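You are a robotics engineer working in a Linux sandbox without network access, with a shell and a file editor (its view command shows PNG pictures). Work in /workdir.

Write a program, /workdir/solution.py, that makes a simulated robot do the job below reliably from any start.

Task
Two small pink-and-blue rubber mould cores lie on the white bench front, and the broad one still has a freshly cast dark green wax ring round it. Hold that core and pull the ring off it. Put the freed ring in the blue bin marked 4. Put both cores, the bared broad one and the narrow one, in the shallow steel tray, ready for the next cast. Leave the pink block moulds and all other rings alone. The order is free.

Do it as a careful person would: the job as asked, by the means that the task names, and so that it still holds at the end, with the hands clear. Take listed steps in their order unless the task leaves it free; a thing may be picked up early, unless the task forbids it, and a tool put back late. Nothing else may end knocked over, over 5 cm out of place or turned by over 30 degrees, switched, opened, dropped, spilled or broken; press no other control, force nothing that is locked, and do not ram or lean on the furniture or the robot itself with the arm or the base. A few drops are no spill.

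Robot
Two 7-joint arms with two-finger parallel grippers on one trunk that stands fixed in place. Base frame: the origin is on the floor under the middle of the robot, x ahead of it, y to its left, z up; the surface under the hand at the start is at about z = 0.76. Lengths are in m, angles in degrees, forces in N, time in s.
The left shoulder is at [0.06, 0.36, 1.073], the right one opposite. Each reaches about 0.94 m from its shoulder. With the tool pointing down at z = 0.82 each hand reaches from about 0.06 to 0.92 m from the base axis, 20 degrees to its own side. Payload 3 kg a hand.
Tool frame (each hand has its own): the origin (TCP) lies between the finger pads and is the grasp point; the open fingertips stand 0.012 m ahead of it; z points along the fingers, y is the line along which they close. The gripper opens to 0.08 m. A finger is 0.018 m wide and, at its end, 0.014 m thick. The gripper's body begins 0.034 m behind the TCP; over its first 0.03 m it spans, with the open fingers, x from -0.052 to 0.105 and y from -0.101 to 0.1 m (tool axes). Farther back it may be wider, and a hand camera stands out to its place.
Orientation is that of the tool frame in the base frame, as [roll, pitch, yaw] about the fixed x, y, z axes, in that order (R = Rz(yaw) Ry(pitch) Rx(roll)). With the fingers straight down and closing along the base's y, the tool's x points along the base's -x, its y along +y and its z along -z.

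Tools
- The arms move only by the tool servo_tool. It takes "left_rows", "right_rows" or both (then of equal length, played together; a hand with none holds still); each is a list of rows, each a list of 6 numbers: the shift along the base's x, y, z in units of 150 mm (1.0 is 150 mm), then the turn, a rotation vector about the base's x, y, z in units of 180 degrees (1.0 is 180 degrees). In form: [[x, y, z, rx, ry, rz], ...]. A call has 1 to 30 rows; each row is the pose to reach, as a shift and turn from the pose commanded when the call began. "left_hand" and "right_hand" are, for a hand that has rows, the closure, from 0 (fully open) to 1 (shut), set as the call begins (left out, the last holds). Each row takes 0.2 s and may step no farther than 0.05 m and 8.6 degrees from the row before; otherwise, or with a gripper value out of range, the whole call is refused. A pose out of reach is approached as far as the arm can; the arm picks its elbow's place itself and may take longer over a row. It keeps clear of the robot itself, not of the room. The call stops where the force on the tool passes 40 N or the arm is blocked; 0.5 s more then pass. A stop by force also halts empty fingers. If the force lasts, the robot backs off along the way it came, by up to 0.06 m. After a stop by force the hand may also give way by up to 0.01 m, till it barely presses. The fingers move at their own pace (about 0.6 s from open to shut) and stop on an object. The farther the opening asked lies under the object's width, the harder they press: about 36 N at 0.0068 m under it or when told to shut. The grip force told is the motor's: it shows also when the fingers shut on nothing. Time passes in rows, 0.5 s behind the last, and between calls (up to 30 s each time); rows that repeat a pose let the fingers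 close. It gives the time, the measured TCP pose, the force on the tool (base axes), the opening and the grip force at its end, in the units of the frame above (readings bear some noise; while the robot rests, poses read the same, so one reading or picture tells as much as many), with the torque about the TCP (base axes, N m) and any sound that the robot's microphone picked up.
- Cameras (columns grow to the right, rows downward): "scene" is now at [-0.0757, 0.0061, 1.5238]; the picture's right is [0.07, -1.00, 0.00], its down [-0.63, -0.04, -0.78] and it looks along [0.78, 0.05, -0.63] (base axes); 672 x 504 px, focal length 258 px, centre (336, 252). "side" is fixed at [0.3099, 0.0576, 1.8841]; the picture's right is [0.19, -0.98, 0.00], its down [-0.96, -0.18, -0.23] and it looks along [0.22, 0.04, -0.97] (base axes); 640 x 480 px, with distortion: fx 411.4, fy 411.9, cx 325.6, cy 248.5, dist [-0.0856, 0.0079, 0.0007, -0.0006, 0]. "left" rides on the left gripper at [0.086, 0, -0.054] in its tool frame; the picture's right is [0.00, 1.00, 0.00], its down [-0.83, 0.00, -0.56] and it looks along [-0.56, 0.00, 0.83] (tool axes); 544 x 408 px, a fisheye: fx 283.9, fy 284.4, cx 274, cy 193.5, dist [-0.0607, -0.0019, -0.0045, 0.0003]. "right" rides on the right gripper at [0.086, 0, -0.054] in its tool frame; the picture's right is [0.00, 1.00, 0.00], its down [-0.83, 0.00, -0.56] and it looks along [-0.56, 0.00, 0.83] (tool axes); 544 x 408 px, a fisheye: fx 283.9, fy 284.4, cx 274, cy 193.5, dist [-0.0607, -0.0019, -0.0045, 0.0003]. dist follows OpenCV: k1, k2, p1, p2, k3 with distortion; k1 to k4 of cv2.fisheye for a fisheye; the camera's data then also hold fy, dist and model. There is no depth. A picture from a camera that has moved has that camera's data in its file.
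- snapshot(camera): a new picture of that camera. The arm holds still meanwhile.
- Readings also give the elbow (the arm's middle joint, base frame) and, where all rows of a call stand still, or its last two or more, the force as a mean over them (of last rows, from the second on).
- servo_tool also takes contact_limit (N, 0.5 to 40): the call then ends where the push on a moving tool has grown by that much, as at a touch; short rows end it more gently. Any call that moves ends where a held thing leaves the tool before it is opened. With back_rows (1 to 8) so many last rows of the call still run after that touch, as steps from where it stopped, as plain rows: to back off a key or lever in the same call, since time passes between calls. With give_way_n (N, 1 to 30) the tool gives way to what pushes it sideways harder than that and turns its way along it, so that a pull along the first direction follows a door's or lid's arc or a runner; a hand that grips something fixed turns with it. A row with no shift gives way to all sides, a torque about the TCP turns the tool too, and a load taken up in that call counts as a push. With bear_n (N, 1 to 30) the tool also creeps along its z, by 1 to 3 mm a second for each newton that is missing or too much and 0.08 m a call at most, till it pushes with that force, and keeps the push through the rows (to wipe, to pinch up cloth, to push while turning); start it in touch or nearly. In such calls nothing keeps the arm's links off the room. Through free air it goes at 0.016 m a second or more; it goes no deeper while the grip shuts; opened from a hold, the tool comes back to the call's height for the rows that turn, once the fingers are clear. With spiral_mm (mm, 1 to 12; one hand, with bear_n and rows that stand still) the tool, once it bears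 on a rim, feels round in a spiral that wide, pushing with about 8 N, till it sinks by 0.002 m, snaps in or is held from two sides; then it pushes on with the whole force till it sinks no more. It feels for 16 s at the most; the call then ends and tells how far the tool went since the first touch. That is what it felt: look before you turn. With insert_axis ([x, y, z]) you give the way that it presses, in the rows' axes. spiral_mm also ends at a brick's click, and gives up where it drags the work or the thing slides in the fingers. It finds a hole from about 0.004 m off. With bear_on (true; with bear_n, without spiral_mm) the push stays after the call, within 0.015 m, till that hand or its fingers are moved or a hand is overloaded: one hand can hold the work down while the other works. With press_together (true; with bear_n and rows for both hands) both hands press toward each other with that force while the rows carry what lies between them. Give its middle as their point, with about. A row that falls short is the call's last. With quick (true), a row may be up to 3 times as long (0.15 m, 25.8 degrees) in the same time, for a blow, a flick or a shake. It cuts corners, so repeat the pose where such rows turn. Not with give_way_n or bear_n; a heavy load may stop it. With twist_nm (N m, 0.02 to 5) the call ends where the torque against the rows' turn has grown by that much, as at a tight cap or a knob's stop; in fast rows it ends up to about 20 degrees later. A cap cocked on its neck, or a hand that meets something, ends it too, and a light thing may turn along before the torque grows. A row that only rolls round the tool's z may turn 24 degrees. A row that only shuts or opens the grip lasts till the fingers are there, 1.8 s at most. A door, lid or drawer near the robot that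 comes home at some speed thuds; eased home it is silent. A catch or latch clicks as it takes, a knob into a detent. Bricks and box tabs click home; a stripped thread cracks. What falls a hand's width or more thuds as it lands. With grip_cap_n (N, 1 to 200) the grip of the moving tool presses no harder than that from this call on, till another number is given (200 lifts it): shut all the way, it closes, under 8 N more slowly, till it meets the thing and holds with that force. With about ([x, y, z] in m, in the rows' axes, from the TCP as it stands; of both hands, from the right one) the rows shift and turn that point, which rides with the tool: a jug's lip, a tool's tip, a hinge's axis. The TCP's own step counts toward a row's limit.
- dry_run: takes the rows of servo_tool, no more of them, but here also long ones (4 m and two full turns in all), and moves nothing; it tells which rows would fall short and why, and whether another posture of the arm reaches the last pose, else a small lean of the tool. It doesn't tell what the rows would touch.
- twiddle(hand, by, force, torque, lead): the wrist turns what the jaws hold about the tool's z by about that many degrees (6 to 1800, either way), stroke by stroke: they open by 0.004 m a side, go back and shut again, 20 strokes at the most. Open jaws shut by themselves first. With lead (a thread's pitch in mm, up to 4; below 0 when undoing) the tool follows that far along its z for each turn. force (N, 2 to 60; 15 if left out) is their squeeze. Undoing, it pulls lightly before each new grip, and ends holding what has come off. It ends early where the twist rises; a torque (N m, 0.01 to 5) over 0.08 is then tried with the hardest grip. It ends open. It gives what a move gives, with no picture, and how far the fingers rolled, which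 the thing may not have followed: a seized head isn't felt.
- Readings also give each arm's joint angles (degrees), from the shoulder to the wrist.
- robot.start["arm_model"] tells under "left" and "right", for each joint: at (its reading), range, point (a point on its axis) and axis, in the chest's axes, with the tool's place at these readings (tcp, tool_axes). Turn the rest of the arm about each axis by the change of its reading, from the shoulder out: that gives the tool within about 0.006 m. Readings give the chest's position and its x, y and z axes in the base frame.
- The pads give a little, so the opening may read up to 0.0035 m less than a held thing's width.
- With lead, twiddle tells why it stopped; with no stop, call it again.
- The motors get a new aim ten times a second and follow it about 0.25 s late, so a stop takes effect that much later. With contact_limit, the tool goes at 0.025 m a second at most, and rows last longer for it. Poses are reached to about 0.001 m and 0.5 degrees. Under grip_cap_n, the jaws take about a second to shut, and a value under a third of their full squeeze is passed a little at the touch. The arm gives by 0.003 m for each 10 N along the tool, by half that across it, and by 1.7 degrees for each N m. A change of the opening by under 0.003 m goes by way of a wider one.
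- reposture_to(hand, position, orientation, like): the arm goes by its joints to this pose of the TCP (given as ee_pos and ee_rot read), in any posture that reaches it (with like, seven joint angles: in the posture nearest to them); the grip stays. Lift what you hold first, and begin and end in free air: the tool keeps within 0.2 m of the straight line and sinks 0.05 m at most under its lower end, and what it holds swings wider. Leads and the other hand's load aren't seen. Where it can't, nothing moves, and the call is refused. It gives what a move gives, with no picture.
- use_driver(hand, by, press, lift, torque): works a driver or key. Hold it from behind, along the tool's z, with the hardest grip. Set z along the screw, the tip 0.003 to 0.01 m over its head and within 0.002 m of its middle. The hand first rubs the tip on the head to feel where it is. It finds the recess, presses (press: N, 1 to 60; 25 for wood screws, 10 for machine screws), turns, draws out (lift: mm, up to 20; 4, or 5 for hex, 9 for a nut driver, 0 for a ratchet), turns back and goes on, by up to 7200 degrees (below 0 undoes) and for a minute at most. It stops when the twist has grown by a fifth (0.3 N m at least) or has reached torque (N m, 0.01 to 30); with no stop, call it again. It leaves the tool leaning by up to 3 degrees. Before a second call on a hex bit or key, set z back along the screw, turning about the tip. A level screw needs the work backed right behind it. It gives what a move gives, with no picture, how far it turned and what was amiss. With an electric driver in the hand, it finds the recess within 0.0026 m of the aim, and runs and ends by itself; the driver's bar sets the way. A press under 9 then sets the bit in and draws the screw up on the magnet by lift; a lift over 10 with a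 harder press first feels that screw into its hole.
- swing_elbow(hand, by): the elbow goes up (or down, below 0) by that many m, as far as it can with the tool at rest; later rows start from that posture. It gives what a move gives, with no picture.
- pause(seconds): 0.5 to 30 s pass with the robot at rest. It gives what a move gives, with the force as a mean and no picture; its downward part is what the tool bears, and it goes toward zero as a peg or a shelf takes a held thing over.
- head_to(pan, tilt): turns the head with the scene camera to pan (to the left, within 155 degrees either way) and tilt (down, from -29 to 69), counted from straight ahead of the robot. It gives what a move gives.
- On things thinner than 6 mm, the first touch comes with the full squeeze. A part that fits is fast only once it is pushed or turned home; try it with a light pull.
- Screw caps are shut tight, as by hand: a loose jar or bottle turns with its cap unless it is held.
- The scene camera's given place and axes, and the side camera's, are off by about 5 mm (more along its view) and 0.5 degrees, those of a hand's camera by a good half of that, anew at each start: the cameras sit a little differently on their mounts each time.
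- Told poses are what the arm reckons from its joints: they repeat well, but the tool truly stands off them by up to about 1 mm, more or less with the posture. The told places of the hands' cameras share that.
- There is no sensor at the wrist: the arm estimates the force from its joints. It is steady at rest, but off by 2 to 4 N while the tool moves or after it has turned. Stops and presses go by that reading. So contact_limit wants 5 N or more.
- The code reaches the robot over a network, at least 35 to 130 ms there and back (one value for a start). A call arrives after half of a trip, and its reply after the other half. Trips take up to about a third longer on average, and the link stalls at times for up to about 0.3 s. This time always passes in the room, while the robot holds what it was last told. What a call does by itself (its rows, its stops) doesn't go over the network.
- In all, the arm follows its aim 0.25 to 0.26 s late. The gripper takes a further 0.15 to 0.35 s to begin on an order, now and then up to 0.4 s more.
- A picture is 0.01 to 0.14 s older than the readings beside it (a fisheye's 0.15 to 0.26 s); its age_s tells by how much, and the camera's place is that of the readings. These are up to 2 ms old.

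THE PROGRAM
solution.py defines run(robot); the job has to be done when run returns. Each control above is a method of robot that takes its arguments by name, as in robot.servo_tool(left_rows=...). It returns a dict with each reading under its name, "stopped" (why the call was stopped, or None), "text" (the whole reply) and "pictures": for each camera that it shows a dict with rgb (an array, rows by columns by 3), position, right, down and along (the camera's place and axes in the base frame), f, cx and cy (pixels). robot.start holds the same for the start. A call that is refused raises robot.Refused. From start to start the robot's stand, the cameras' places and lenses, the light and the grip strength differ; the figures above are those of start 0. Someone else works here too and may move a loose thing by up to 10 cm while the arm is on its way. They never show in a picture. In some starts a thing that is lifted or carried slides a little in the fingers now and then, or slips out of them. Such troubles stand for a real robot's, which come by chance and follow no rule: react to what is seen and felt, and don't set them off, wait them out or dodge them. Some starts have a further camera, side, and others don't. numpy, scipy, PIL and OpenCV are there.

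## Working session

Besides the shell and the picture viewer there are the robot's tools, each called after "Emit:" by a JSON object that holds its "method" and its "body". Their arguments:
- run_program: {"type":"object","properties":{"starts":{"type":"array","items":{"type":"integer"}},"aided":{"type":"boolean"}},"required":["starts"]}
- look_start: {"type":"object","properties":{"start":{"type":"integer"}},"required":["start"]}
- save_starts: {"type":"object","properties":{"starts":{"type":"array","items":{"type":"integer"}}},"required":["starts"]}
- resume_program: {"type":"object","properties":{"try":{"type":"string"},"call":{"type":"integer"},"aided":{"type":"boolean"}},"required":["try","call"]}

Start 0 reads:
clock: 0.0
left_ee_pos: [0.5291, 0.2382, 1.198]
left_ee_rot: [-180.0, 0.0, -180.0]
left_force: [0.0, 0.0, 0.0]
left_moment: [0.0, 0.0, 0.0]
left_gripper_width: 0.08
left_finger_force: 0.0
left_joint angles: [5.8, -14.1, 7.8, 115.3, 1.9, 78.7, 13.0]
left_elbow: [0.061, 0.3491, 1.399]
right_ee_pos: [0.6199, -0.151, 1.227]
right_ee_rot: [180.0, 0.0, 180.0]
right_force: [0.0, 0.0, 0.0]
right_moment: [0.0, 0.0, 0.0]
right_gripper_width: 0.08
right_finger_force: 0.1
right_joint angles: [15.3, 7.2, 5.7, 86.5, -0.7, 86.3, 21.0]
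right_elbow: [0.1751, -0.32, 1.376]
chest position: [-0.0001, -0.0002, 1.0729]
chest axes: [[1.0, 0.0, 0.0], [0.0, 1.0, 0.0], [0.0, 0.0, 1.0]]
head pan, tilt: [3.9, 38.8]
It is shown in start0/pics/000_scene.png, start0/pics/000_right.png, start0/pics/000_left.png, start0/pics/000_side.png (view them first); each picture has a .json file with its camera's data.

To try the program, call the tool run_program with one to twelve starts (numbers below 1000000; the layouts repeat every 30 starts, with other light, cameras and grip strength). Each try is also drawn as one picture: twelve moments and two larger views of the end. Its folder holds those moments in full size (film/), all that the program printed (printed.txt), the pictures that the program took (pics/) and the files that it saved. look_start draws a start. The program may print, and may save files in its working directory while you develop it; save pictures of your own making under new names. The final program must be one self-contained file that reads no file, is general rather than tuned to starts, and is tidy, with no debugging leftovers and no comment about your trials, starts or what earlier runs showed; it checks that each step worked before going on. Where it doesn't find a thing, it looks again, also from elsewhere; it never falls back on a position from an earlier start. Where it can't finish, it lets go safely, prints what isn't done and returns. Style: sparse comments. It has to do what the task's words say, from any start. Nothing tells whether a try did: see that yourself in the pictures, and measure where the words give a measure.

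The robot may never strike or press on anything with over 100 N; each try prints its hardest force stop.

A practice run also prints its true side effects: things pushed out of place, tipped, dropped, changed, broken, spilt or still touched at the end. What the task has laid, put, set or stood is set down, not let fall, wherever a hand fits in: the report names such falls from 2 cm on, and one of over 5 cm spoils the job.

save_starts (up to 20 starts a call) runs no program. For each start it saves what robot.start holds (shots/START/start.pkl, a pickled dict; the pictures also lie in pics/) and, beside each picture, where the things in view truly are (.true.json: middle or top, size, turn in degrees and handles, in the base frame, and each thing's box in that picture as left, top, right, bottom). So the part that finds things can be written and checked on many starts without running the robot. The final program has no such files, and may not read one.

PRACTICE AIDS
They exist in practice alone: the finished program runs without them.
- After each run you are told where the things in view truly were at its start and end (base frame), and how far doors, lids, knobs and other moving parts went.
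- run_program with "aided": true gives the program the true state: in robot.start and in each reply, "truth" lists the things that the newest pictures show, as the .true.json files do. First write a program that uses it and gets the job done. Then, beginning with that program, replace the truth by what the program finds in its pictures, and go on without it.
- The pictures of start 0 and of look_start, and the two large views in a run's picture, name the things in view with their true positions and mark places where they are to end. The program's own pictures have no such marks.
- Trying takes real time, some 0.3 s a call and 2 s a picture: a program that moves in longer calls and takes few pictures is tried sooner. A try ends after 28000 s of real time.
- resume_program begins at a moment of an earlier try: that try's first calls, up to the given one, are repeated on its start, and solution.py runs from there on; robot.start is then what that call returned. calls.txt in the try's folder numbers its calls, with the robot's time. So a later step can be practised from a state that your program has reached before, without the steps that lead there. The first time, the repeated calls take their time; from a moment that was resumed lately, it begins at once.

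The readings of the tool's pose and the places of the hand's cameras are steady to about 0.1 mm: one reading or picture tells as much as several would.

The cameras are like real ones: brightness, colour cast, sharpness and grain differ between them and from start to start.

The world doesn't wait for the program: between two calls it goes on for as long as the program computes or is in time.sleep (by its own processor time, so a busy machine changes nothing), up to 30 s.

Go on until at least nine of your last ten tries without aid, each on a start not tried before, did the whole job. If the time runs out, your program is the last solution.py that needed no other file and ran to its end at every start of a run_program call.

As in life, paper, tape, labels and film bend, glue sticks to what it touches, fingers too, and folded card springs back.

```bash
cd /workdir; ls -laR . | head -50; cat start0/pics/*.json; nproc; free -g; python3 -c "import cv2, scipy, numpy; print(cv2.__version__, scipy.__version__, numpy.__version__)"
```

```text
.:
total 16
drwxr-xr-x  4 agent agent 4096 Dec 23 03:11 .
drwxr-xr-x 22 root  root  4096 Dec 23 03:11 ..
drwxr-xr-x  2 agent agent 4096 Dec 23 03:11 pics
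drwxr-xr-x  3 agent agent 4096 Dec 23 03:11 start0

./pics:
total 8
drwxr-xr-x 2 agent agent 4096 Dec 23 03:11 .
drwxr-xr-x 4 agent agent 4096 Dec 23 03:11 ..

./start0:
total 12
drwxr-xr-x 3 agent agent 4096 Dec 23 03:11 .
drwxr-xr-x 4 agent agent 4096 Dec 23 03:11 ..
drwxr-xr-x 2 agent agent 4096 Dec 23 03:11 pics

./start0/pics:
total 1536
drwxr-xr-x 2 agent agent   4096 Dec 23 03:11 .
drwxr-xr-x 3 agent agent   4096 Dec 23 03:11 ..
-rw-r--r-- 1 agent agent    275 Jan  1  1970 000_left.json
-rw-r--r-- 1 agent agent 332320 Jan  1  1970 000_left.png
-rw-r--r-- 1 agent agent    275 Jan  1  1970 000_right.json
-rw-r--r-- 1 agent agent 310902 Jan  1  1970 000_right.png
-rw-r--r-- 1 agent agent    198 Jan  1  1970 000_scene.json
-rw-r--r-- 1 agent agent 470962 Jan  1  1970 000_scene.png
-rw-r--r-- 1 agent agent    277 Jan  1  1970 000_side.json
-rw-r--r-- 1 agent agent 426505 Jan  1  1970 000_side.png
{"position": [0.4435, 0.2389, 1.2523], "right": [-0.0002, 1.0, -0.0003], "down": [0.8277, 0.0003, 0.5612], "along": [0.5612, -0.0001, -0.8277], "f": 283.9, "cx": 274.0, "cy": 193.5, "fy": 284.4, "dist": [-0.0607, -0.0019, -0.0045, 0.0003], "model": "fisheye", "age_s": 0.217}{"position": [0.5346, -0.1506, 1.2806], "right": [0.0009, 1.0, 0.0005], "down": [0.8277, -0.0011, 0.5611], "along": [0.5611, -0.0002, -0.8277], "f": 283.9, "cx": 274.0, "cy": 193.5, "fy": 284.4, "dist": [-0.0607, -0.0019, -0.0045, 0.0003], "model": "fisheye", "age_s": 0.231}{"position": [-0.0757, 0.0061, 1.5238], "right": [0.0685, -0.9976, 0.0], "down": [-0.6257, -0.043, -0.7789], "along": [0.7771, 0.0534, -0.6271], "f": 257.9, "cx": 336.0, "cy": 252.0, "age_s": 0.034}{"position": [0.3099, 0.0576, 1.8841], "right": [0.1851, -0.9827, 0.0], "down": [-0.9574, -0.1803, -0.2256], "along": [0.2217, 0.0417, -0.9742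], "f": 411.4, "cx": 325.6, "cy": 248.5, "fy": 411.9, "dist": [-0.0856, 0.0079, 0.0007, -0.0006, 0], "model": "radial", "age_s": 0.067}2
               total        used        free      shared  buff/cache   available
Mem:               3           0           3           0           0           3
Swap:              0           0           0
4.12.0 1.16.1 2.3.5
```

View /workdir/start0/pics/000_scene.png

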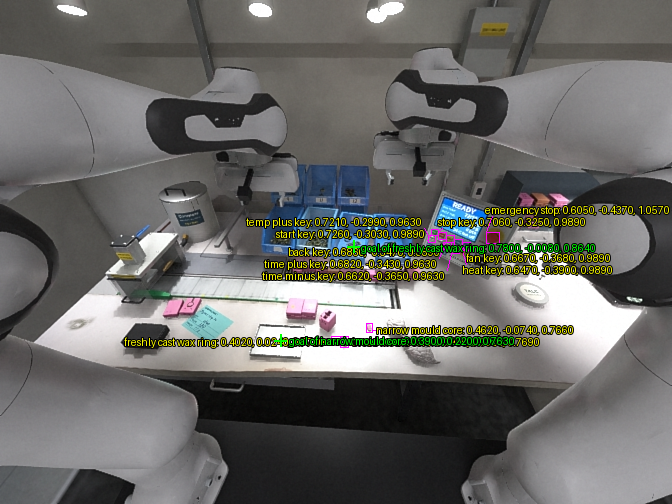

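View /workdir/start0/pics/000_right.png

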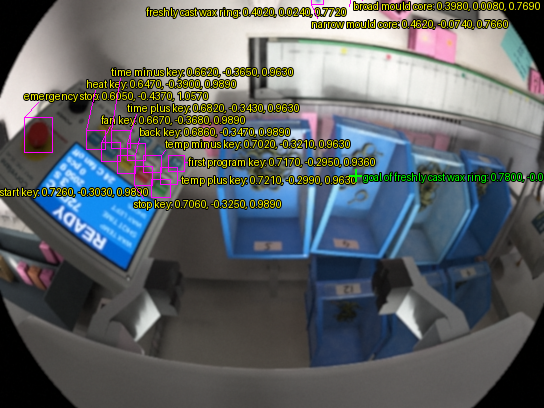

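View /workdir/start0/pics/000_left.png

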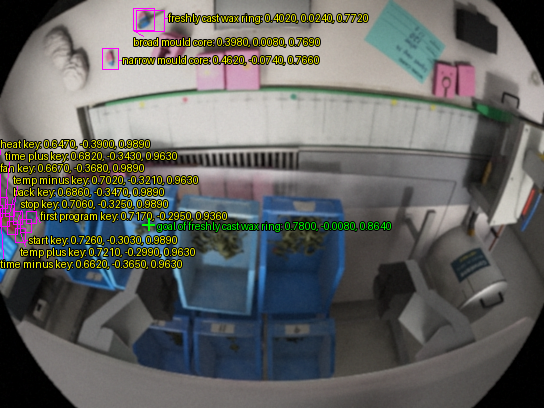

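View /workdir/start0/pics/000_side.png

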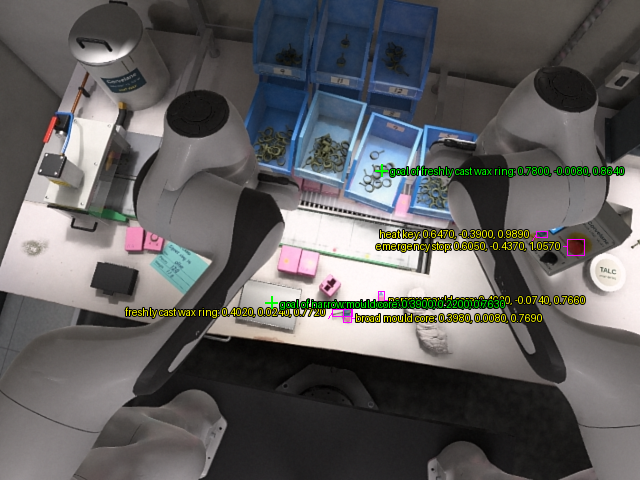

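Emit:
{"method": "save_starts", "body": {"starts": [0,1,2,3,4,5,6,7,8,9,10,11,12,13,14,15,16,17,18,19]}}

```text
shots/0: start.pkl, pics/000_scene.true.json, pics/000_right.true.json, pics/000_left.true.json, pics/000_side.true.json
shots/1: start.pkl, pics/000_scene.true.json, pics/000_right.true.json, pics/000_left.true.json, pics/000_side.true.json
shots/2: start.pkl, pics/000_scene.true.json, pics/000_right.true.json, pics/000_left.true.json, pics/000_side.true.json
shots/3: start.pkl, pics/000_scene.true.json, pics/000_right.true.json, pics/000_left.true.json, pics/000_side.true.json
shots/4: start.pkl, pics/000_scene.true.json, pics/000_right.true.json, pics/000_left.true.json, pics/000_side.true.json
shots/5: start.pkl, pics/000_scene.true.json, pics/000_right.true.json, pics/000_left.true.json, pics/000_side.true.json
shots/6: start.pkl, pics/000_scene.true.json, pics/000_right.true.json, pics/000_left.true.json, pics/000_side.true.json
shots/7: start.pkl, pics/000_scene.true.json, pics/000_right.true.json, pics/000_left.true.json, pics/000_side.true.json
shots/8: start.pkl, pics/000_scene.true.json, pics/000_right.true.json, pics/000_left.true.json, pics/000_side.true.json
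shots/9: start.pkl, pics/000_scene.true.json, pics/000_right.true.json, pics/000_left.true.json, pics/000_side.true.json
shots/10: start.pkl, pics/000_scene.true.json, pics/000_right.true.json, pics/000_left.true.json, pics/000_side.true.json
shots/11: start.pkl, pics/000_scene.true.json, pics/000_right.true.json, pics/000_left.true.json, pics/000_side.true.json
shots/12: start.pkl, pics/000_scene.true.json, pics/000_right.true.json, pics/000_left.true.json, pics/000_side.true.json
shots/13: start.pkl, pics/000_scene.true.json, pics/000_right.true.json, pics/000_left.true.json, pics/000_side.true.json
shots/14: start.pkl, pics/000_scene.true.json, pics/000_right.true.json, pics/000_left.true.json, pics/000_side.true.json
shots/15: start.pkl, pics/000_scene.true.json, pics/000_right.true.json, pics/000_left.true.json, pics/000_side.true.json
shots/16: start.pkl, pics/000_scene.true.json, pics/000_right.true.json, pics/000_left.true.json, pics/000_side.true.json
shots/17: start.pkl, pics/000_scene.true.json, pics/000_right.true.json, pics/000_left.true.json, pics/000_side.true.json
shots/18: start.pkl, pics/000_scene.true.json, pics/000_right.true.json, pics/000_left.true.json, pics/000_side.true.json
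shots/19: start.pkl, pics/000_scene.true.json, pics/000_right.true.json, pics/000_left.true.json, pics/000_side.true.json
```

```bash
cd /workdir; ls shots/0 shots/0/pics; cat shots/0/pics/000_scene.true.json; echo; python3 -c "
import pickle
d=pickle.load(open('shots/0/start.pkl','rb'))
for k,v in d.items():
    if k=='pictures':
        for c,p in v.items(): print(c,{a:(b if a!='rgb' else b.shape) for a,b in p.items()})
    else: print(k,repr(v))
"
```

```text
shots/0:
pics
start.pkl

shots/0/pics:
000_left.json
000_left.png
000_left.true.json
000_right.json
000_right.png
000_right.true.json
000_scene.json
000_scene.png
000_scene.true.json
000_side.json
000_side.png
000_side.true.json
{"time_s": 0.0, "things": [{"name": "broad mould core", "centre": [0.398, 0.008, 0.769], "size": [0.012, 0.018, 0.032], "yaw": 22.0, "tilt": 74, "foot_top_z": [0.759, 0.779], "box": [340, 336, 348, 347]}, {"name": "freshly cast wax ring", "centre": [0.402, 0.024, 0.772], "size": [0.023, 0.053, 0.011], "yaw": 22.0, "tilt": 74, "foot_top_z": [0.759, 0.784], "box": [331, 336, 348, 343]}, {"name": "parts bin marked four", "top": [0.78, -0.008, 0.864], "size": [0.113, 0.176], "yaw": -100.0}, {"name": "steel ring tray", "top": [0.39, 0.22, 0.763], "size": [0.153, 0.103], "yaw": -90.0}, {"name": "narrow mould core", "centre": [0.462, -0.074, 0.766], "size": [0.015, 0.032, 0.012], "yaw": -79.0, "tilt": 0, "foot_top_z": [0.76, 0.772], "box": [366, 323, 372, 332]}, {"name": "start key", "centre": [0.726, -0.303, 0.989], "handles": [[0.724, -0.301, 0.99]], "moves": "slides", "axis": [0.73, -0.65, -0.21], "now": -0.0, "shut_open": [0.0, 0.002], "box": [431, 229, 438, 235]}, {"name": "stop key", "centre": [0.706, -0.325, 0.989], "handles": [[0.704, -0.323, 0.99]], "moves": "slides", "axis": [0.73, -0.65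, -0.21], "now": -0.0, "shut_open": [0.0, 0.002], "box": [438, 232, 446, 239]}, {"name": "back key", "centre": [0.686, -0.347, 0.989], "handles": [[0.684, -0.345, 0.99]], "moves": "slides", "axis": [0.73, -0.65, -0.21], "now": -0.0, "shut_open": [0.0, 0.002], "box": [446, 235, 454, 242]}, {"name": "temp plus key", "centre": [0.721, -0.299, 0.963], "handles": [[0.719, -0.297, 0.963]], "moves": "slides", "axis": [0.73, -0.65, -0.21], "now": -0.0, "shut_open": [0.0, 0.002], "box": [428, 235, 435, 242]}, {"name": "temp minus key", "centre": [0.702, -0.321, 0.963], "handles": [[0.7, -0.319, 0.963]], "moves": "slides", "axis": [0.73, -0.65, -0.21], "now": -0.0, "shut_open": [0.0, 0.002]}, {"name": "fan key", "centre": [0.667, -0.368, 0.989], "handles": [[0.664, -0.366, 0.99]], "moves": "slides", "axis": [0.73, -0.65, -0.21], "now": -0.0, "shut_open": [0.0, 0.002], "box": [454, 239, 462, 246]}, {"name": "time plus key", "centre": [0.682, -0.343, 0.963], "handles": [[0.68, -0.341, 0.963]], "moves": "slides", "axis": [0.73, -0.65, -0.21], "now": -0.0, "shut_open": [0.0, 0.002], "box": [443, 242, 451, 249]}, {"name": "emergency stop", "centre": [0.605, -0.437, 1.057], "handles": [[0.601, -0.434, 1.058]], "moves": "slides", "axis": [0.73, -0.65, -0.21], "now": 0.0, "shut_open": [0.0, 0.007], "box": [486, 232, 499, 243]}, {"name": "heat key", "centre": [0.647, -0.39, 0.989], "handles": [[0.645, -0.388, 0.99]], "moves": "slides", "axis": [0.73, -0.65, -0.21], "now": -0.0, "shut_open": [0.0, 0.002], "box": [462, 242, 470, 250]}, {"name": "first program key", "centre": [0.717, -0.295, 0.936], "handles": [[0.715, -0.293, 0.936]], "moves": "slides", "axis": [0.73, -0.65, -0.21], "now": -0.0, "shut_open": [0.0, 0.002]}, {"name": "time minus key", "centre": [0.662, -0.365, 0.963], "handles":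 [[0.66, -0.363, 0.963]], "moves": "slides", "axis": [0.73, -0.65, -0.21], "now": -0.0, "shut_open": [0.0, 0.002], "box": [451, 246, 459, 253]}]}
stopped None
text 'clock: 0.0\nleft_ee_pos: [0.5291, 0.2382, 1.198]\nleft_ee_rot: [-180.0, 0.0, -180.0]\nleft_force: [0.0, 0.0, 0.0]\nleft_moment: [0.0, 0.0, 0.0]\nleft_gripper_width: 0.08\nleft_finger_force: 0.0\nleft_joint angles: [5.8, -14.1, 7.8, 115.3, 1.9, 78.7, 13.0]\nleft_elbow: [0.061, 0.3491, 1.399]\nright_ee_pos: [0.6199, -0.151, 1.227]\nright_ee_rot: [180.0, 0.0, 180.0]\nright_force: [0.0, 0.0, 0.0]\nright_moment: [0.0, 0.0, 0.0]\nright_gripper_width: 0.08\nright_finger_force: 0.1\nright_joint angles: [15.3, 7.2, 5.7, 86.5, -0.7, 86.3, 21.0]\nright_elbow: [0.1751, -0.32, 1.376]\nchest position: [-0.0001, -0.0002, 1.0729]\nchest axes: [[1.0, 0.0, 0.0], [0.0, 1.0, 0.0], [0.0, 0.0, 1.0]]\nhead pan, tilt: [3.9, 38.8]'
clock 0.0
left_ee_pos [0.5291, 0.2382, 1.198]
left_ee_rot [-180.0, 0.0, -180.0]
left_force [0.0, 0.0, 0.0]
left_moment [0.0, 0.0, 0.0]
left_gripper_width 0.08
left_finger_force 0.0
left_joint angles [5.8, -14.1, 7.8, 115.3, 1.9, 78.7, 13.0]
left_elbow [0.061, 0.3491, 1.399]
right_ee_pos [0.6199, -0.151, 1.227]
right_ee_rot [180.0, 0.0, 180.0]
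right_force [0.0, 0.0, 0.0]
right_moment [0.0, 0.0, 0.0]
right_gripper_width 0.08
right_finger_force 0.1
right_joint angles [15.3, 7.2, 5.7, 86.5, -0.7, 86.3, 21.0]
right_elbow [0.1751, -0.32, 1.376]
chest position [-0.0001, -0.0002, 1.0729]
chest axes [[1.0, 0.0, 0.0], [0.0, 1.0, 0.0], [0.0, 0.0, 1.0]]
head pan, tilt [3.9, 38.8]
scene {'position': array([-0.0757,  0.0061,  1.5238]), 'right': array([ 0.0685, -0.9976,  0.    ]), 'down': array([-0.6257, -0.043 , -0.7789]), 'along': array([ 0.7771,  0.0534, -0.6271]), 'f': 257.9, 'cx': 336.0, 'cy': 252.0, 'age_s': 0.034, 'rgb': (504, 672, 3)}
right {'position': array([ 0.5346, -0.1506,  1.2806]), 'right': array([9.e-04, 1.e+00, 5.e-04]), 'down': array([ 0.8277, -0.0011,  0.5611]), 'along': array([ 5.611e-01, -2.000e-04, -8.277e-01]), 'f': 283.9, 'cx': 274.0, 'cy': 193.5, 'fy': 284.4, 'dist': array([-0.0607, -0.0019, -0.0045,  0.0003]), 'model': 'fisheye', 'age_s': 0.231, 'rgb': (408, 544, 3)}
left {'position': array([0.4435, 0.2389, 1.2523]), 'right': array([-2.e-04,  1.e+00, -3.e-04]), 'down': array([8.277e-01, 3.000e-04, 5.612e-01]), 'along': array([ 5.612e-01, -1.000e-04, -8.277e-01]), 'f': 283.9, 'cx': 274.0, 'cy': 193.5, 'fy': 284.4, 'dist': array([-0.0607, -0.0019, -0.0045,  0.0003]), 'model': 'fisheye', 'age_s': 0.217, 'rgb': (408, 544, 3)}
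side {'position': array([0.3099, 0.0576, 1.8841]), 'right': array([ 0.1851, -0.9827,  0.    ]), 'down': array([-0.9574, -0.1803, -0.2256]), 'along': array([ 0.2217,  0.0417, -0.9742]), 'f': 411.4, 'cx': 325.6, 'cy': 248.5, 'fy': 411.9, 'dist': array([-0.0856,  0.0079,  0.0007, -0.0006,  0.    ]), 'model': 'radial', 'age_s': 0.067, 'rgb': (480, 640, 3)}
arm_model {'left': {'at': [5.77, -14.08, 7.78, 115.27, 1.94, 78.73, 12.98], 'range': [[-164.0, 164.0], [-99.0, 99.0], [-164.0, 164.0], [6.0, 174.0], [-164.0, 164.0], [-33.0, 179.0], [-209.0, 119.0]], 'point': [[0.06, 0.36, 0.0], [0.06, 0.36, 0.0], [-0.0165, 0.3677, 0.3065], [0.0613, 0.3486, 0.3264], [0.4434, 0.2579, 0.3319], [0.4434, 0.2579, 0.3319], [0.5291, 0.2382, 0.2249]], 'axis': [[0.0, 0.0, -1.0], [0.1006, 0.9949, 0.0], [0.242, -0.0245, -0.97], [0.2304, 0.9725, 0.0329], [-0.9557, 0.2197, 0.1961], [0.224, 0.9746, -0.0002], [0.0007, 0.0, 1.0]], 'slides': [False, False, False, False, False, False, False], 'tcp': [0.529, 0.2382, 0.1249], 'tool_axes': [[-1.0, -0.0005, 0.0007], [-0.0005, 1.0, 0.0], [-0.0007, 0.0, -1.0]]}, 'right': {'at': [15.25, 7.21, 5.68, 86.48, -0.68, 86.35, 20.98], 'range': [[-164.0, 164.0], [-99.0, 99.0], [-164.0, 164.0], [6.0, 174.0], [-164.0, 164.0], [-33.0, 179.0], [-209.0, 119.0]], 'point': [[0.06, -0.36, 0.0], [0.06, -0.36, 0.0], [0.0983, -0.3496, 0.3135], [0.1747, -0.3203, 0.3032], [0.5379, -0.1824, 0.361], [0.5379, -0.1824, 0.361], [0.6201, -0.1509, 0.254]], 'axis': [[0.0, 0.0, 1.0], [-0.2631, 0.9648, 0.0], [0.1211, 0.033, 0.9921], [-0.3565, 0.9342, 0.0124], [0.9321, 0.3566, -0.0638], [-0.3573, 0.934, 0.0006], [-0.0003, 0.0005, -1.0]], 'slides': [False, False, False, False, False, False, False], 'tcp': [0.62, -0.1509, 0.154], 'tool_axes': [[-1.0, 0.0008, 0.0003], [0.0008, 1.0, 0.0005], [-0.0003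, 0.0005, -1.0]]}}
```

View /workdir/shots/0/pics/000_side.png

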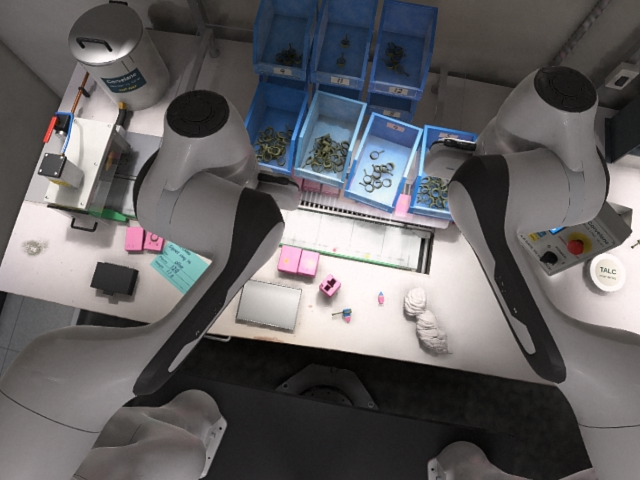

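```bash
cd /workdir; cat > tl.py <<'E'
import json,glob,pickle,sys
for s in sorted(int(x.split('/')[1]) for x in glob.glob('shots/*')):
    T={}
    for f in glob.glob(f'shots/{s}/pics/*.true.json'):
        for t in json.load(open(f))['things']: T[t['name']]=t
    d=pickle.load(open(f'shots/{s}/start.pkl','rb'))
    print(s,list(d['pictures']),d['left_ee_pos'],d['right_ee_pos'],d['head pan, tilt'],d['chest position'], d['left_ee_rot'],d['right_ee_rot'])
    for n in ['broad mould core','freshly cast wax ring','narrow mould core','steel ring tray','parts bin marked four','emergency stop']:
        t=T.get(n)
        if t: print('   ',n,{k:v for k,v in t.items() if k in('centre','top','size','yaw','tilt','foot_top_z')})
    print('   ',[n for n in T if 'key' not in n and n not in ['broad mould core','freshly cast wax ring','narrow mould core','steel ring tray','parts bin marked four','emergency stop']])
E
python3 tl.py
```

```text
0 ['scene', 'right', 'left', 'side'] [0.5291, 0.2382, 1.198] [0.6199, -0.151, 1.227] [3.9, 38.8] [-0.0001, -0.0002, 1.0729] [-180.0, 0.0, -180.0] [180.0, 0.0, 180.0]
    broad mould core {'centre': [0.398, 0.008, 0.769], 'size': [0.012, 0.018, 0.032], 'yaw': 22.0, 'tilt': 74, 'foot_top_z': [0.759, 0.779]}
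    freshly cast wax ring {'centre': [0.402, 0.024, 0.772], 'size': [0.023, 0.053, 0.011], 'yaw': 22.0, 'tilt': 74, 'foot_top_z': [0.759, 0.784]}
    narrow mould core {'centre': [0.462, -0.074, 0.766], 'size': [0.015, 0.032, 0.012], 'yaw': -79.0, 'tilt': 0, 'foot_top_z': [0.76, 0.772]}
    steel ring tray {'top': [0.39, 0.22, 0.763], 'size': [0.153, 0.103], 'yaw': -90.0}
    parts bin marked four {'top': [0.78, -0.008, 0.864], 'size': [0.113, 0.176], 'yaw': -100.0}
    emergency stop {'centre': [0.605, -0.437, 1.057]}
    []
1 ['scene', 'right', 'left', 'side'] [0.5915, 0.1275, 1.21] [0.4864, -0.2749, 1.206] [1.3, 41.7] [-0.0001, 0.0001, 1.073] [-180.0, 0.0, 180.0] [180.0, 0.0, -180.0]
    broad mould core {'centre': [0.448, -0.092, 0.769], 'size': [0.012, 0.018, 0.032], 'yaw': 22.0, 'tilt': 74, 'foot_top_z': [0.759, 0.779]}
    freshly cast wax ring {'centre': [0.452, -0.076, 0.772], 'size': [0.023, 0.053, 0.011], 'yaw': 22.0, 'tilt': 74, 'foot_top_z': [0.759, 0.784]}
    narrow mould core {'centre': [0.512, -0.174, 0.766], 'size': [0.015, 0.032, 0.012], 'yaw': -79.0, 'tilt': 0, 'foot_top_z': [0.76, 0.772]}
    steel ring tray {'top': [0.44, 0.12, 0.763], 'size': [0.153, 0.103], 'yaw': -90.0}
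    parts bin marked four {'top': [0.83, -0.108, 0.864], 'size': [0.113, 0.176], 'yaw': -100.0}
    emergency stop {'centre': [0.655, -0.537, 1.057]}
    ['power switch']
2 ['scene', 'right', 'left', 'side'] [0.5396, 0.1933, 1.2301] [0.5172, -0.2441, 1.2767] [-10.8, 39.0] [0.0, 0.0001, 1.073] [180.0, 0.0, 179.9] [180.0, -0.1, -180.0]
    broad mould core {'centre': [0.498, -0.042, 0.769], 'size': [0.012, 0.018, 0.032], 'yaw': 22.0, 'tilt': 74, 'foot_top_z': [0.759, 0.779]}
    freshly cast wax ring {'centre': [0.502, -0.026, 0.772], 'size': [0.023, 0.053, 0.011], 'yaw': 22.0, 'tilt': 74, 'foot_top_z': [0.759, 0.784]}
    narrow mould core {'centre': [0.562, -0.124, 0.766], 'size': [0.015, 0.032, 0.012], 'yaw': -79.0, 'tilt': 0, 'foot_top_z': [0.76, 0.772]}
    steel ring tray {'top': [0.49, 0.17, 0.763], 'size': [0.153, 0.103], 'yaw': -90.0}
    parts bin marked four {'top': [0.88, -0.059, 0.864], 'size': [0.113, 0.176], 'yaw': -100.0}
    emergency stop {'centre': [0.705, -0.487, 1.057]}
    ['power switch']
3 ['scene', 'right', 'left', 'side'] [0.5368, 0.2713, 1.1968] [0.6452, -0.1778, 1.1846] [8.9, 39.4] [-0.0001, -0.0, 1.0729] [-180.0, 0.0, -180.0] [-180.0, 0.0, -179.9]
    broad mould core {'centre': [0.448, 0.008, 0.769], 'size': [0.012, 0.018, 0.032], 'yaw': 22.0, 'tilt': 74, 'foot_top_z': [0.759, 0.779]}
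    freshly cast wax ring {'centre': [0.452, 0.024, 0.772], 'size': [0.023, 0.053, 0.011], 'yaw': 22.0, 'tilt': 74, 'foot_top_z': [0.759, 0.784]}
    narrow mould core {'centre': [0.512, -0.074, 0.766], 'size': [0.015, 0.032, 0.012], 'yaw': -79.0, 'tilt': 0, 'foot_top_z': [0.76, 0.772]}
    steel ring tray {'top': [0.44, 0.22, 0.763], 'size': [0.153, 0.103], 'yaw': -90.0}
    parts bin marked four {'top': [0.83, -0.008, 0.864], 'size': [0.113, 0.176], 'yaw': -100.0}
    emergency stop {'centre': [0.655, -0.437, 1.057]}
    []
4 ['scene', 'right', 'left', 'side'] [0.5368, 0.174, 1.1903] [0.4728, -0.2565, 1.2606] [12.3, 37.8] [-0.0001, 0.0001, 1.073] [180.0, 0.0, -180.0] [-180.0, 0.0, -180.0]
    broad mould core {'centre': [0.448, -0.042, 0.769], 'size': [0.012, 0.018, 0.032], 'yaw': 22.0, 'tilt': 74, 'foot_top_z': [0.759, 0.779]}
    freshly cast wax ring {'centre': [0.452, -0.026, 0.772], 'size': [0.023, 0.053, 0.011], 'yaw': 22.0, 'tilt': 74, 'foot_top_z': [0.759, 0.784]}
    narrow mould core {'centre': [0.512, -0.124, 0.766], 'size': [0.015, 0.032, 0.012], 'yaw': -79.0, 'tilt': 0, 'foot_top_z': [0.76, 0.772]}
    steel ring tray {'top': [0.44, 0.17, 0.763], 'size': [0.153, 0.103], 'yaw': -90.0}
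    parts bin marked four {'top': [0.83, -0.059, 0.864], 'size': [0.113, 0.176], 'yaw': -100.0}
    emergency stop {'centre': [0.655, -0.487, 1.057]}
    ['mould top', 'power switch', 'wax ring']
5 ['scene', 'right', 'left', 'side'] [0.5764, 0.3331, 1.1844] [0.6453, -0.2399, 1.2228] [22.7, 44.6] [-0.0001, -0.0002, 1.073] [-180.0, 0.0, -180.0] [-179.8, 0.2, -179.9]
    broad mould core {'centre': [0.398, 0.008, 0.769], 'size': [0.012, 0.018, 0.032], 'yaw': 22.0, 'tilt': 74, 'foot_top_z': [0.759, 0.779]}
    freshly cast wax ring {'centre': [0.402, 0.024, 0.772], 'size': [0.023, 0.053, 0.011], 'yaw': 22.0, 'tilt': 74, 'foot_top_z': [0.759, 0.784]}
    narrow mould core {'centre': [0.462, -0.074, 0.766], 'size': [0.015, 0.032, 0.012], 'yaw': -79.0, 'tilt': 0, 'foot_top_z': [0.76, 0.772]}
    steel ring tray {'top': [0.39, 0.22, 0.763], 'size': [0.153, 0.103], 'yaw': -90.0}
    parts bin marked four {'top': [0.78, -0.009, 0.864], 'size': [0.113, 0.176], 'yaw': -100.0}
    emergency stop {'centre': [0.605, -0.437, 1.057]}
    []
6 ['scene', 'right', 'left', 'side'] [0.526, 0.142, 1.282] [0.5614, -0.3675, 1.2672] [14.2, 43.3] [-0.0001, -0.0001, 1.0731] [180.0, 0.0, 180.0] [179.9, 0.0, 180.0]
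    broad mould core {'centre': [0.448, -0.092, 0.769], 'size': [0.012, 0.018, 0.032], 'yaw': 22.0, 'tilt': 74, 'foot_top_z': [0.759, 0.779]}
    freshly cast wax ring {'centre': [0.452, -0.076, 0.772], 'size': [0.023, 0.053, 0.011], 'yaw': 22.0, 'tilt': 74, 'foot_top_z': [0.759, 0.784]}
    narrow mould core {'centre': [0.512, -0.174, 0.766], 'size': [0.015, 0.032, 0.012], 'yaw': -79.0, 'tilt': 0, 'foot_top_z': [0.76, 0.772]}
    steel ring tray {'top': [0.44, 0.12, 0.763], 'size': [0.153, 0.103], 'yaw': -90.0}
    parts bin marked four {'top': [0.83, -0.108, 0.864], 'size': [0.113, 0.176], 'yaw': -100.0}
    emergency stop {'centre': [0.655, -0.537, 1.057]}
    ['power switch']
7 ['scene', 'right', 'left', 'side'] [0.4804, 0.1845, 1.2139] [0.4769, -0.2789, 1.2147] [0.6, 43.9] [0.0002, 0.0001, 1.0728] [179.9, -0.1, 180.0] [180.0, 0.1, 180.0]
    broad mould core {'centre': [0.498, -0.042, 0.769], 'size': [0.012, 0.018, 0.032], 'yaw': 22.0, 'tilt': 74, 'foot_top_z': [0.759, 0.779]}
    freshly cast wax ring {'centre': [0.502, -0.026, 0.772], 'size': [0.023, 0.053, 0.011], 'yaw': 22.0, 'tilt': 74, 'foot_top_z': [0.759, 0.784]}
    narrow mould core {'centre': [0.562, -0.124, 0.766], 'size': [0.015, 0.032, 0.012], 'yaw': -79.0, 'tilt': 0, 'foot_top_z': [0.76, 0.772]}
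    steel ring tray {'top': [0.49, 0.17, 0.763], 'size': [0.153, 0.103], 'yaw': -90.0}
    parts bin marked four {'top': [0.88, -0.058, 0.864], 'size': [0.113, 0.176], 'yaw': -100.0}
    emergency stop {'centre': [0.705, -0.487, 1.057]}
    ['power switch']
8 ['scene', 'right', 'left', 'side'] [0.5772, 0.2319, 1.2402] [0.4664, -0.2198, 1.1922] [25.5, 38.0] [0.0001, 0.0, 1.0731] [180.0, 0.0, 180.0] [-179.9, 0.0, 180.0]
    broad mould core {'centre': [0.448, 0.008, 0.769], 'size': [0.012, 0.018, 0.032], 'yaw': 22.0, 'tilt': 74, 'foot_top_z': [0.759, 0.779]}
    freshly cast wax ring {'centre': [0.452, 0.024, 0.772], 'size': [0.023, 0.053, 0.011], 'yaw': 22.0, 'tilt': 74, 'foot_top_z': [0.759, 0.784]}
    narrow mould core {'centre': [0.512, -0.074, 0.766], 'size': [0.015, 0.032, 0.012], 'yaw': -79.0, 'tilt': 0, 'foot_top_z': [0.76, 0.772]}
    steel ring tray {'top': [0.44, 0.22, 0.763], 'size': [0.153, 0.103], 'yaw': -90.0}
    parts bin marked four {'top': [0.83, -0.009, 0.864], 'size': [0.113, 0.176], 'yaw': -100.0}
    emergency stop {'centre': [0.655, -0.437, 1.057]}
    ['power switch']
9 ['scene', 'right', 'left', 'side'] [0.5931, 0.186, 1.2054] [0.5145, -0.244, 1.2257] [6.6, 40.8] [0.0001, -0.0001, 1.0731] [-180.0, 0.1, 180.0] [180.0, 0.0, 180.0]
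    broad mould core {'centre': [0.448, -0.042, 0.769], 'size': [0.012, 0.018, 0.032], 'yaw': 22.0, 'tilt': 74, 'foot_top_z': [0.759, 0.779]}
    freshly cast wax ring {'centre': [0.452, -0.026, 0.772], 'size': [0.023, 0.053, 0.011], 'yaw': 22.0, 'tilt': 74, 'foot_top_z': [0.759, 0.784]}
    narrow mould core {'centre': [0.512, -0.124, 0.766], 'size': [0.015, 0.032, 0.012], 'yaw': -79.0, 'tilt': 0, 'foot_top_z': [0.76, 0.772]}
    steel ring tray {'top': [0.44, 0.17, 0.763], 'size': [0.153, 0.103], 'yaw': -90.0}
    parts bin marked four {'top': [0.83, -0.059, 0.864], 'size': [0.113, 0.176], 'yaw': -100.0}
    emergency stop {'centre': [0.655, -0.487, 1.057]}
    ['power switch']
10 ['scene', 'right', 'left', 'side'] [0.6274, 0.2928, 1.281] [0.5666, -0.218, 1.2803] [22.9, 40.3] [-0.0002, -0.0, 1.073] [180.0, 0.0, 180.0] [180.0, 0.0, -180.0]
    broad mould core {'centre': [0.398, 0.008, 0.769], 'size': [0.012, 0.018, 0.032], 'yaw': 22.0, 'tilt': 74, 'foot_top_z': [0.759, 0.779]}
    freshly cast wax ring {'centre': [0.402, 0.024, 0.772], 'size': [0.023, 0.053, 0.011], 'yaw': 22.0, 'tilt': 74, 'foot_top_z': [0.759, 0.784]}
    narrow mould core {'centre': [0.462, -0.074, 0.766], 'size': [0.015, 0.032, 0.012], 'yaw': -79.0, 'tilt': 0, 'foot_top_z': [0.76, 0.772]}
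    steel ring tray {'top': [0.39, 0.22, 0.763], 'size': [0.153, 0.103], 'yaw': -90.0}
    parts bin marked four {'top': [0.78, -0.008, 0.864], 'size': [0.113, 0.176], 'yaw': -100.0}
    emergency stop {'centre': [0.605, -0.437, 1.057]}
    []
11 ['scene', 'right', 'left', 'side'] [0.6711, 0.181, 1.181] [0.6005, -0.2921, 1.2771] [-8.9, 45.1] [0.0001, -0.0002, 1.073] [180.0, 0.0, -180.0] [-180.0, 0.0, -180.0]
    broad mould core {'centre': [0.448, -0.092, 0.769], 'size': [0.012, 0.018, 0.032], 'yaw': 22.0, 'tilt': 74, 'foot_top_z': [0.759, 0.779]}
    freshly cast wax ring {'centre': [0.452, -0.076, 0.772], 'size': [0.023, 0.053, 0.011], 'yaw': 22.0, 'tilt': 74, 'foot_top_z': [0.759, 0.784]}
    narrow mould core {'centre': [0.512, -0.174, 0.766], 'size': [0.015, 0.032, 0.012], 'yaw': -79.0, 'tilt': 0, 'foot_top_z': [0.76, 0.772]}
    steel ring tray {'top': [0.44, 0.12, 0.763], 'size': [0.153, 0.103], 'yaw': -90.0}
    parts bin marked four {'top': [0.83, -0.109, 0.864], 'size': [0.113, 0.176], 'yaw': -100.0}
    emergency stop {'centre': [0.655, -0.537, 1.057]}
    ['wax ring']
12 ['scene', 'right', 'left', 'side'] [0.5665, 0.2221, 1.1893] [0.5665, -0.2301, 1.243] [-11.3, 43.8] [-0.0001, 0.0, 1.073] [-180.0, 0.0, 179.9] [-180.0, 0.1, 180.0]
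    broad mould core {'centre': [0.498, -0.042, 0.769], 'size': [0.012, 0.018, 0.032], 'yaw': 22.0, 'tilt': 74, 'foot_top_z': [0.759, 0.779]}
    freshly cast wax ring {'centre': [0.502, -0.026, 0.772], 'size': [0.023, 0.053, 0.011], 'yaw': 22.0, 'tilt': 74, 'foot_top_z': [0.759, 0.784]}
    narrow mould core {'centre': [0.562, -0.124, 0.766], 'size': [0.015, 0.032, 0.012], 'yaw': -79.0, 'tilt': 0, 'foot_top_z': [0.76, 0.772]}
    steel ring tray {'top': [0.49, 0.17, 0.763], 'size': [0.153, 0.103], 'yaw': -90.0}
    parts bin marked four {'top': [0.88, -0.059, 0.864], 'size': [0.113, 0.176], 'yaw': -100.0}
    emergency stop {'centre': [0.705, -0.487, 1.057]}
    ['power switch']
13 ['scene', 'right', 'left', 'side'] [0.6024, 0.2769, 1.2217] [0.5229, -0.1578, 1.211] [14.1, 39.8] [-0.0001, -0.0001, 1.0733] [180.0, 0.0, 180.0] [179.9, 0.0, 180.0]
    broad mould core {'centre': [0.448, 0.008, 0.769], 'size': [0.012, 0.018, 0.032], 'yaw': 22.0, 'tilt': 74, 'foot_top_z': [0.759, 0.779]}
    freshly cast wax ring {'centre': [0.452, 0.024, 0.772], 'size': [0.023, 0.053, 0.011], 'yaw': 22.0, 'tilt': 74, 'foot_top_z': [0.759, 0.784]}
    narrow mould core {'centre': [0.512, -0.074, 0.766], 'size': [0.015, 0.032, 0.012], 'yaw': -79.0, 'tilt': 0, 'foot_top_z': [0.76, 0.772]}
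    steel ring tray {'top': [0.44, 0.22, 0.763], 'size': [0.153, 0.103], 'yaw': -90.0}
    parts bin marked four {'top': [0.83, -0.008, 0.864], 'size': [0.113, 0.176], 'yaw': -100.0}
    emergency stop {'centre': [0.655, -0.437, 1.057]}
    []
14 ['scene', 'right', 'left', 'side'] [0.5764, 0.1606, 1.2579] [0.5234, -0.2067, 1.2319] [21.3, 49.2] [0.0001, 0.0001, 1.0729] [-180.0, 0.0, 180.0] [-180.0, 0.0, -180.0]
    broad mould core {'centre': [0.448, -0.042, 0.769], 'size': [0.012, 0.018, 0.032], 'yaw': 22.0, 'tilt': 74, 'foot_top_z': [0.759, 0.779]}
    freshly cast wax ring {'centre': [0.452, -0.026, 0.772], 'size': [0.023, 0.053, 0.011], 'yaw': 22.0, 'tilt': 74, 'foot_top_z': [0.759, 0.784]}
    narrow mould core {'centre': [0.512, -0.124, 0.766], 'size': [0.015, 0.032, 0.012], 'yaw': -79.0, 'tilt': 0, 'foot_top_z': [0.76, 0.772]}
    steel ring tray {'top': [0.44, 0.17, 0.763], 'size': [0.153, 0.103], 'yaw': -90.0}
    parts bin marked four {'top': [0.83, -0.059, 0.864], 'size': [0.113, 0.176], 'yaw': -100.0}
    emergency stop {'centre': [0.655, -0.487, 1.057]}
    []
15 ['scene', 'right', 'left', 'side'] [0.5982, 0.3514, 1.2102] [0.6084, -0.1848, 1.193] [22.5, 50.7] [0.0, 0.0, 1.0729] [-180.0, 0.0, 180.0] [180.0, 0.0, -180.0]
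    broad mould core {'centre': [0.398, 0.008, 0.769], 'size': [0.012, 0.018, 0.032], 'yaw': 22.0, 'tilt': 74, 'foot_top_z': [0.759, 0.779]}
    freshly cast wax ring {'centre': [0.402, 0.024, 0.772], 'size': [0.023, 0.053, 0.011], 'yaw': 22.0, 'tilt': 74, 'foot_top_z': [0.759, 0.784]}
    narrow mould core {'centre': [0.462, -0.074, 0.766], 'size': [0.015, 0.032, 0.012], 'yaw': -79.0, 'tilt': 0, 'foot_top_z': [0.76, 0.772]}
    steel ring tray {'top': [0.39, 0.22, 0.763], 'size': [0.153, 0.103], 'yaw': -90.0}
    parts bin marked four {'top': [0.78, -0.008, 0.864], 'size': [0.113, 0.176], 'yaw': -100.0}
    emergency stop {'centre': [0.605, -0.437, 1.057]}
    []
16 ['scene', 'right', 'left', 'side'] [0.5485, 0.143, 1.245] [0.5762, -0.3903, 1.2648] [13.3, 45.2] [0.0, -0.0001, 1.0729] [-180.0, 0.0, -180.0] [-180.0, 0.0, 180.0]
    broad mould core {'centre': [0.448, -0.092, 0.769], 'size': [0.012, 0.018, 0.032], 'yaw': 22.0, 'tilt': 74, 'foot_top_z': [0.759, 0.779]}
    freshly cast wax ring {'centre': [0.452, -0.076, 0.772], 'size': [0.023, 0.053, 0.011], 'yaw': 22.0, 'tilt': 74, 'foot_top_z': [0.759, 0.784]}
    narrow mould core {'centre': [0.512, -0.174, 0.766], 'size': [0.015, 0.032, 0.012], 'yaw': -79.0, 'tilt': 0, 'foot_top_z': [0.76, 0.772]}
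    steel ring tray {'top': [0.44, 0.12, 0.763], 'size': [0.153, 0.103], 'yaw': -90.0}
    parts bin marked four {'top': [0.83, -0.108, 0.864], 'size': [0.113, 0.176], 'yaw': -100.0}
    emergency stop {'centre': [0.655, -0.537, 1.057]}
    ['power switch']
17 ['scene', 'right', 'left', 'side'] [0.598, 0.2334, 1.2438] [0.5502, -0.2858, 1.2073] [14.0, 46.0] [0.0, 0.0001, 1.0729] [-179.9, 0.0, 180.0] [-180.0, -0.1, -180.0]
    broad mould core {'centre': [0.498, -0.042, 0.769], 'size': [0.012, 0.018, 0.032], 'yaw': 22.0, 'tilt': 74, 'foot_top_z': [0.759, 0.779]}
    freshly cast wax ring {'centre': [0.502, -0.026, 0.772], 'size': [0.023, 0.053, 0.011], 'yaw': 22.0, 'tilt': 74, 'foot_top_z': [0.759, 0.784]}
    narrow mould core {'centre': [0.562, -0.124, 0.766], 'size': [0.015, 0.032, 0.012], 'yaw': -79.0, 'tilt': 0, 'foot_top_z': [0.76, 0.772]}
    steel ring tray {'top': [0.49, 0.17, 0.763], 'size': [0.153, 0.103], 'yaw': -90.0}
    parts bin marked four {'top': [0.88, -0.058, 0.864], 'size': [0.113, 0.176], 'yaw': -100.0}
    emergency stop {'centre': [0.705, -0.487, 1.057]}
    ['power switch']
18 ['scene', 'right', 'left', 'side'] [0.4752, 0.2771, 1.2058] [0.5743, -0.1596, 1.1808] [15.1, 46.7] [0.0002, -0.0, 1.073] [180.0, 0.0, -180.0] [180.0, 0.0, -180.0]
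    broad mould core {'centre': [0.448, 0.008, 0.769], 'size': [0.012, 0.018, 0.032], 'yaw': 22.0, 'tilt': 74, 'foot_top_z': [0.759, 0.779]}
    freshly cast wax ring {'centre': [0.452, 0.024, 0.772], 'size': [0.023, 0.053, 0.011], 'yaw': 22.0, 'tilt': 74, 'foot_top_z': [0.759, 0.784]}
    narrow mould core {'centre': [0.512, -0.074, 0.766], 'size': [0.015, 0.032, 0.012], 'yaw': -79.0, 'tilt': 0, 'foot_top_z': [0.76, 0.772]}
    steel ring tray {'top': [0.44, 0.22, 0.763], 'size': [0.153, 0.103], 'yaw': -90.0}
    parts bin marked four {'top': [0.83, -0.008, 0.864], 'size': [0.113, 0.176], 'yaw': -100.0}
    emergency stop {'centre': [0.655, -0.437, 1.057]}
    []
19 ['scene', 'right', 'left', 'side'] [0.5603, 0.18, 1.1833] [0.6168, -0.2467, 1.1926] [19.9, 37.2] [0.0002, -0.0001, 1.073] [180.0, 0.0, -180.0] [-180.0, 0.0, 180.0]
    broad mould core {'centre': [0.448, -0.042, 0.769], 'size': [0.012, 0.018, 0.032], 'yaw': 22.0, 'tilt': 74, 'foot_top_z': [0.759, 0.779]}
    freshly cast wax ring {'centre': [0.452, -0.026, 0.772], 'size': [0.023, 0.053, 0.011], 'yaw': 22.0, 'tilt': 74, 'foot_top_z': [0.759, 0.784]}
    narrow mould core {'centre': [0.512, -0.124, 0.766], 'size': [0.015, 0.032, 0.012], 'yaw': -79.0, 'tilt': 0, 'foot_top_z': [0.76, 0.772]}
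    steel ring tray {'top': [0.44, 0.17, 0.763], 'size': [0.153, 0.103], 'yaw': -90.0}
    parts bin marked four {'top': [0.83, -0.059, 0.864], 'size': [0.113, 0.176], 'yaw': -100.0}
    emergency stop {'centre': [0.655, -0.487, 1.057]}
    []
```

```bash
cd /workdir; mkdir -p v; python3 -c "
from PIL import Image
for k,cam in enumerate(['side','scene']):
  M=Image.new('RGB',(640*3,480*3))
  for i in range(9):
    M.paste(Image.open(f'shots/{i+1}/pics/000_{cam}.png').resize((640,480)),(640*(i%3),480*(i//3)))
  M.save(f'v/m_{cam}.png')
"
```

```text
(no output)
```

Emit:
{"method": "save_starts", "body": {"starts": [20,21,22,23,24,25,26,27,28,29,130,231,332,433,534,10035,20036,30037,40038,999999]}}

```text
shots/20: start.pkl, pics/000_scene.true.json, pics/000_right.true.json, pics/000_left.true.json, pics/000_side.true.json
shots/21: start.pkl, pics/000_scene.true.json, pics/000_right.true.json, pics/000_left.true.json, pics/000_side.true.json
shots/22: start.pkl, pics/000_scene.true.json, pics/000_right.true.json, pics/000_left.true.json, pics/000_side.true.json
shots/23: start.pkl, pics/000_scene.true.json, pics/000_right.true.json, pics/000_left.true.json, pics/000_side.true.json
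shots/24: start.pkl, pics/000_scene.true.json, pics/000_right.true.json, pics/000_left.true.json, pics/000_side.true.json
shots/25: start.pkl, pics/000_scene.true.json, pics/000_right.true.json, pics/000_left.true.json, pics/000_side.true.json
shots/26: start.pkl, pics/000_scene.true.json, pics/000_right.true.json, pics/000_left.true.json, pics/000_side.true.json
shots/27: start.pkl, pics/000_scene.true.json, pics/000_right.true.json, pics/000_left.true.json, pics/000_side.true.json
shots/28: start.pkl, pics/000_scene.true.json, pics/000_right.true.json, pics/000_left.true.json, pics/000_side.true.json
shots/29: start.pkl, pics/000_scene.true.json, pics/000_right.true.json, pics/000_left.true.json, pics/000_side.true.json
shots/130: start.pkl, pics/000_scene.true.json, pics/000_right.true.json, pics/000_left.true.json, pics/000_side.true.json
shots/231: start.pkl, pics/000_scene.true.json, pics/000_right.true.json, pics/000_left.true.json, pics/000_side.true.json
shots/332: start.pkl, pics/000_scene.true.json, pics/000_right.true.json, pics/000_left.true.json, pics/000_side.true.json
shots/433: start.pkl, pics/000_scene.true.json, pics/000_right.true.json, pics/000_left.true.json, pics/000_side.true.json
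shots/534: start.pkl, pics/000_scene.true.json, pics/000_right.true.json, pics/000_left.true.json, pics/000_side.true.json
shots/10035: start.pkl, pics/000_scene.true.json, pics/000_right.true.json, pics/000_left.true.json, pics/000_side.true.json
shots/20036: start.pkl, pics/000_scene.true.json, pics/000_right.true.json, pics/000_left.true.json, pics/000_side.true.json
shots/30037: start.pkl, pics/000_scene.true.json, pics/000_right.true.json, pics/000_left.true.json, pics/000_side.true.json
shots/40038: start.pkl, pics/000_scene.true.json, pics/000_right.true.json, pics/000_left.true.json, pics/000_side.true.json
shots/999999: start.pkl, pics/000_scene.true.json, pics/000_right.true.json, pics/000_left.true.json, pics/000_side.true.json
```

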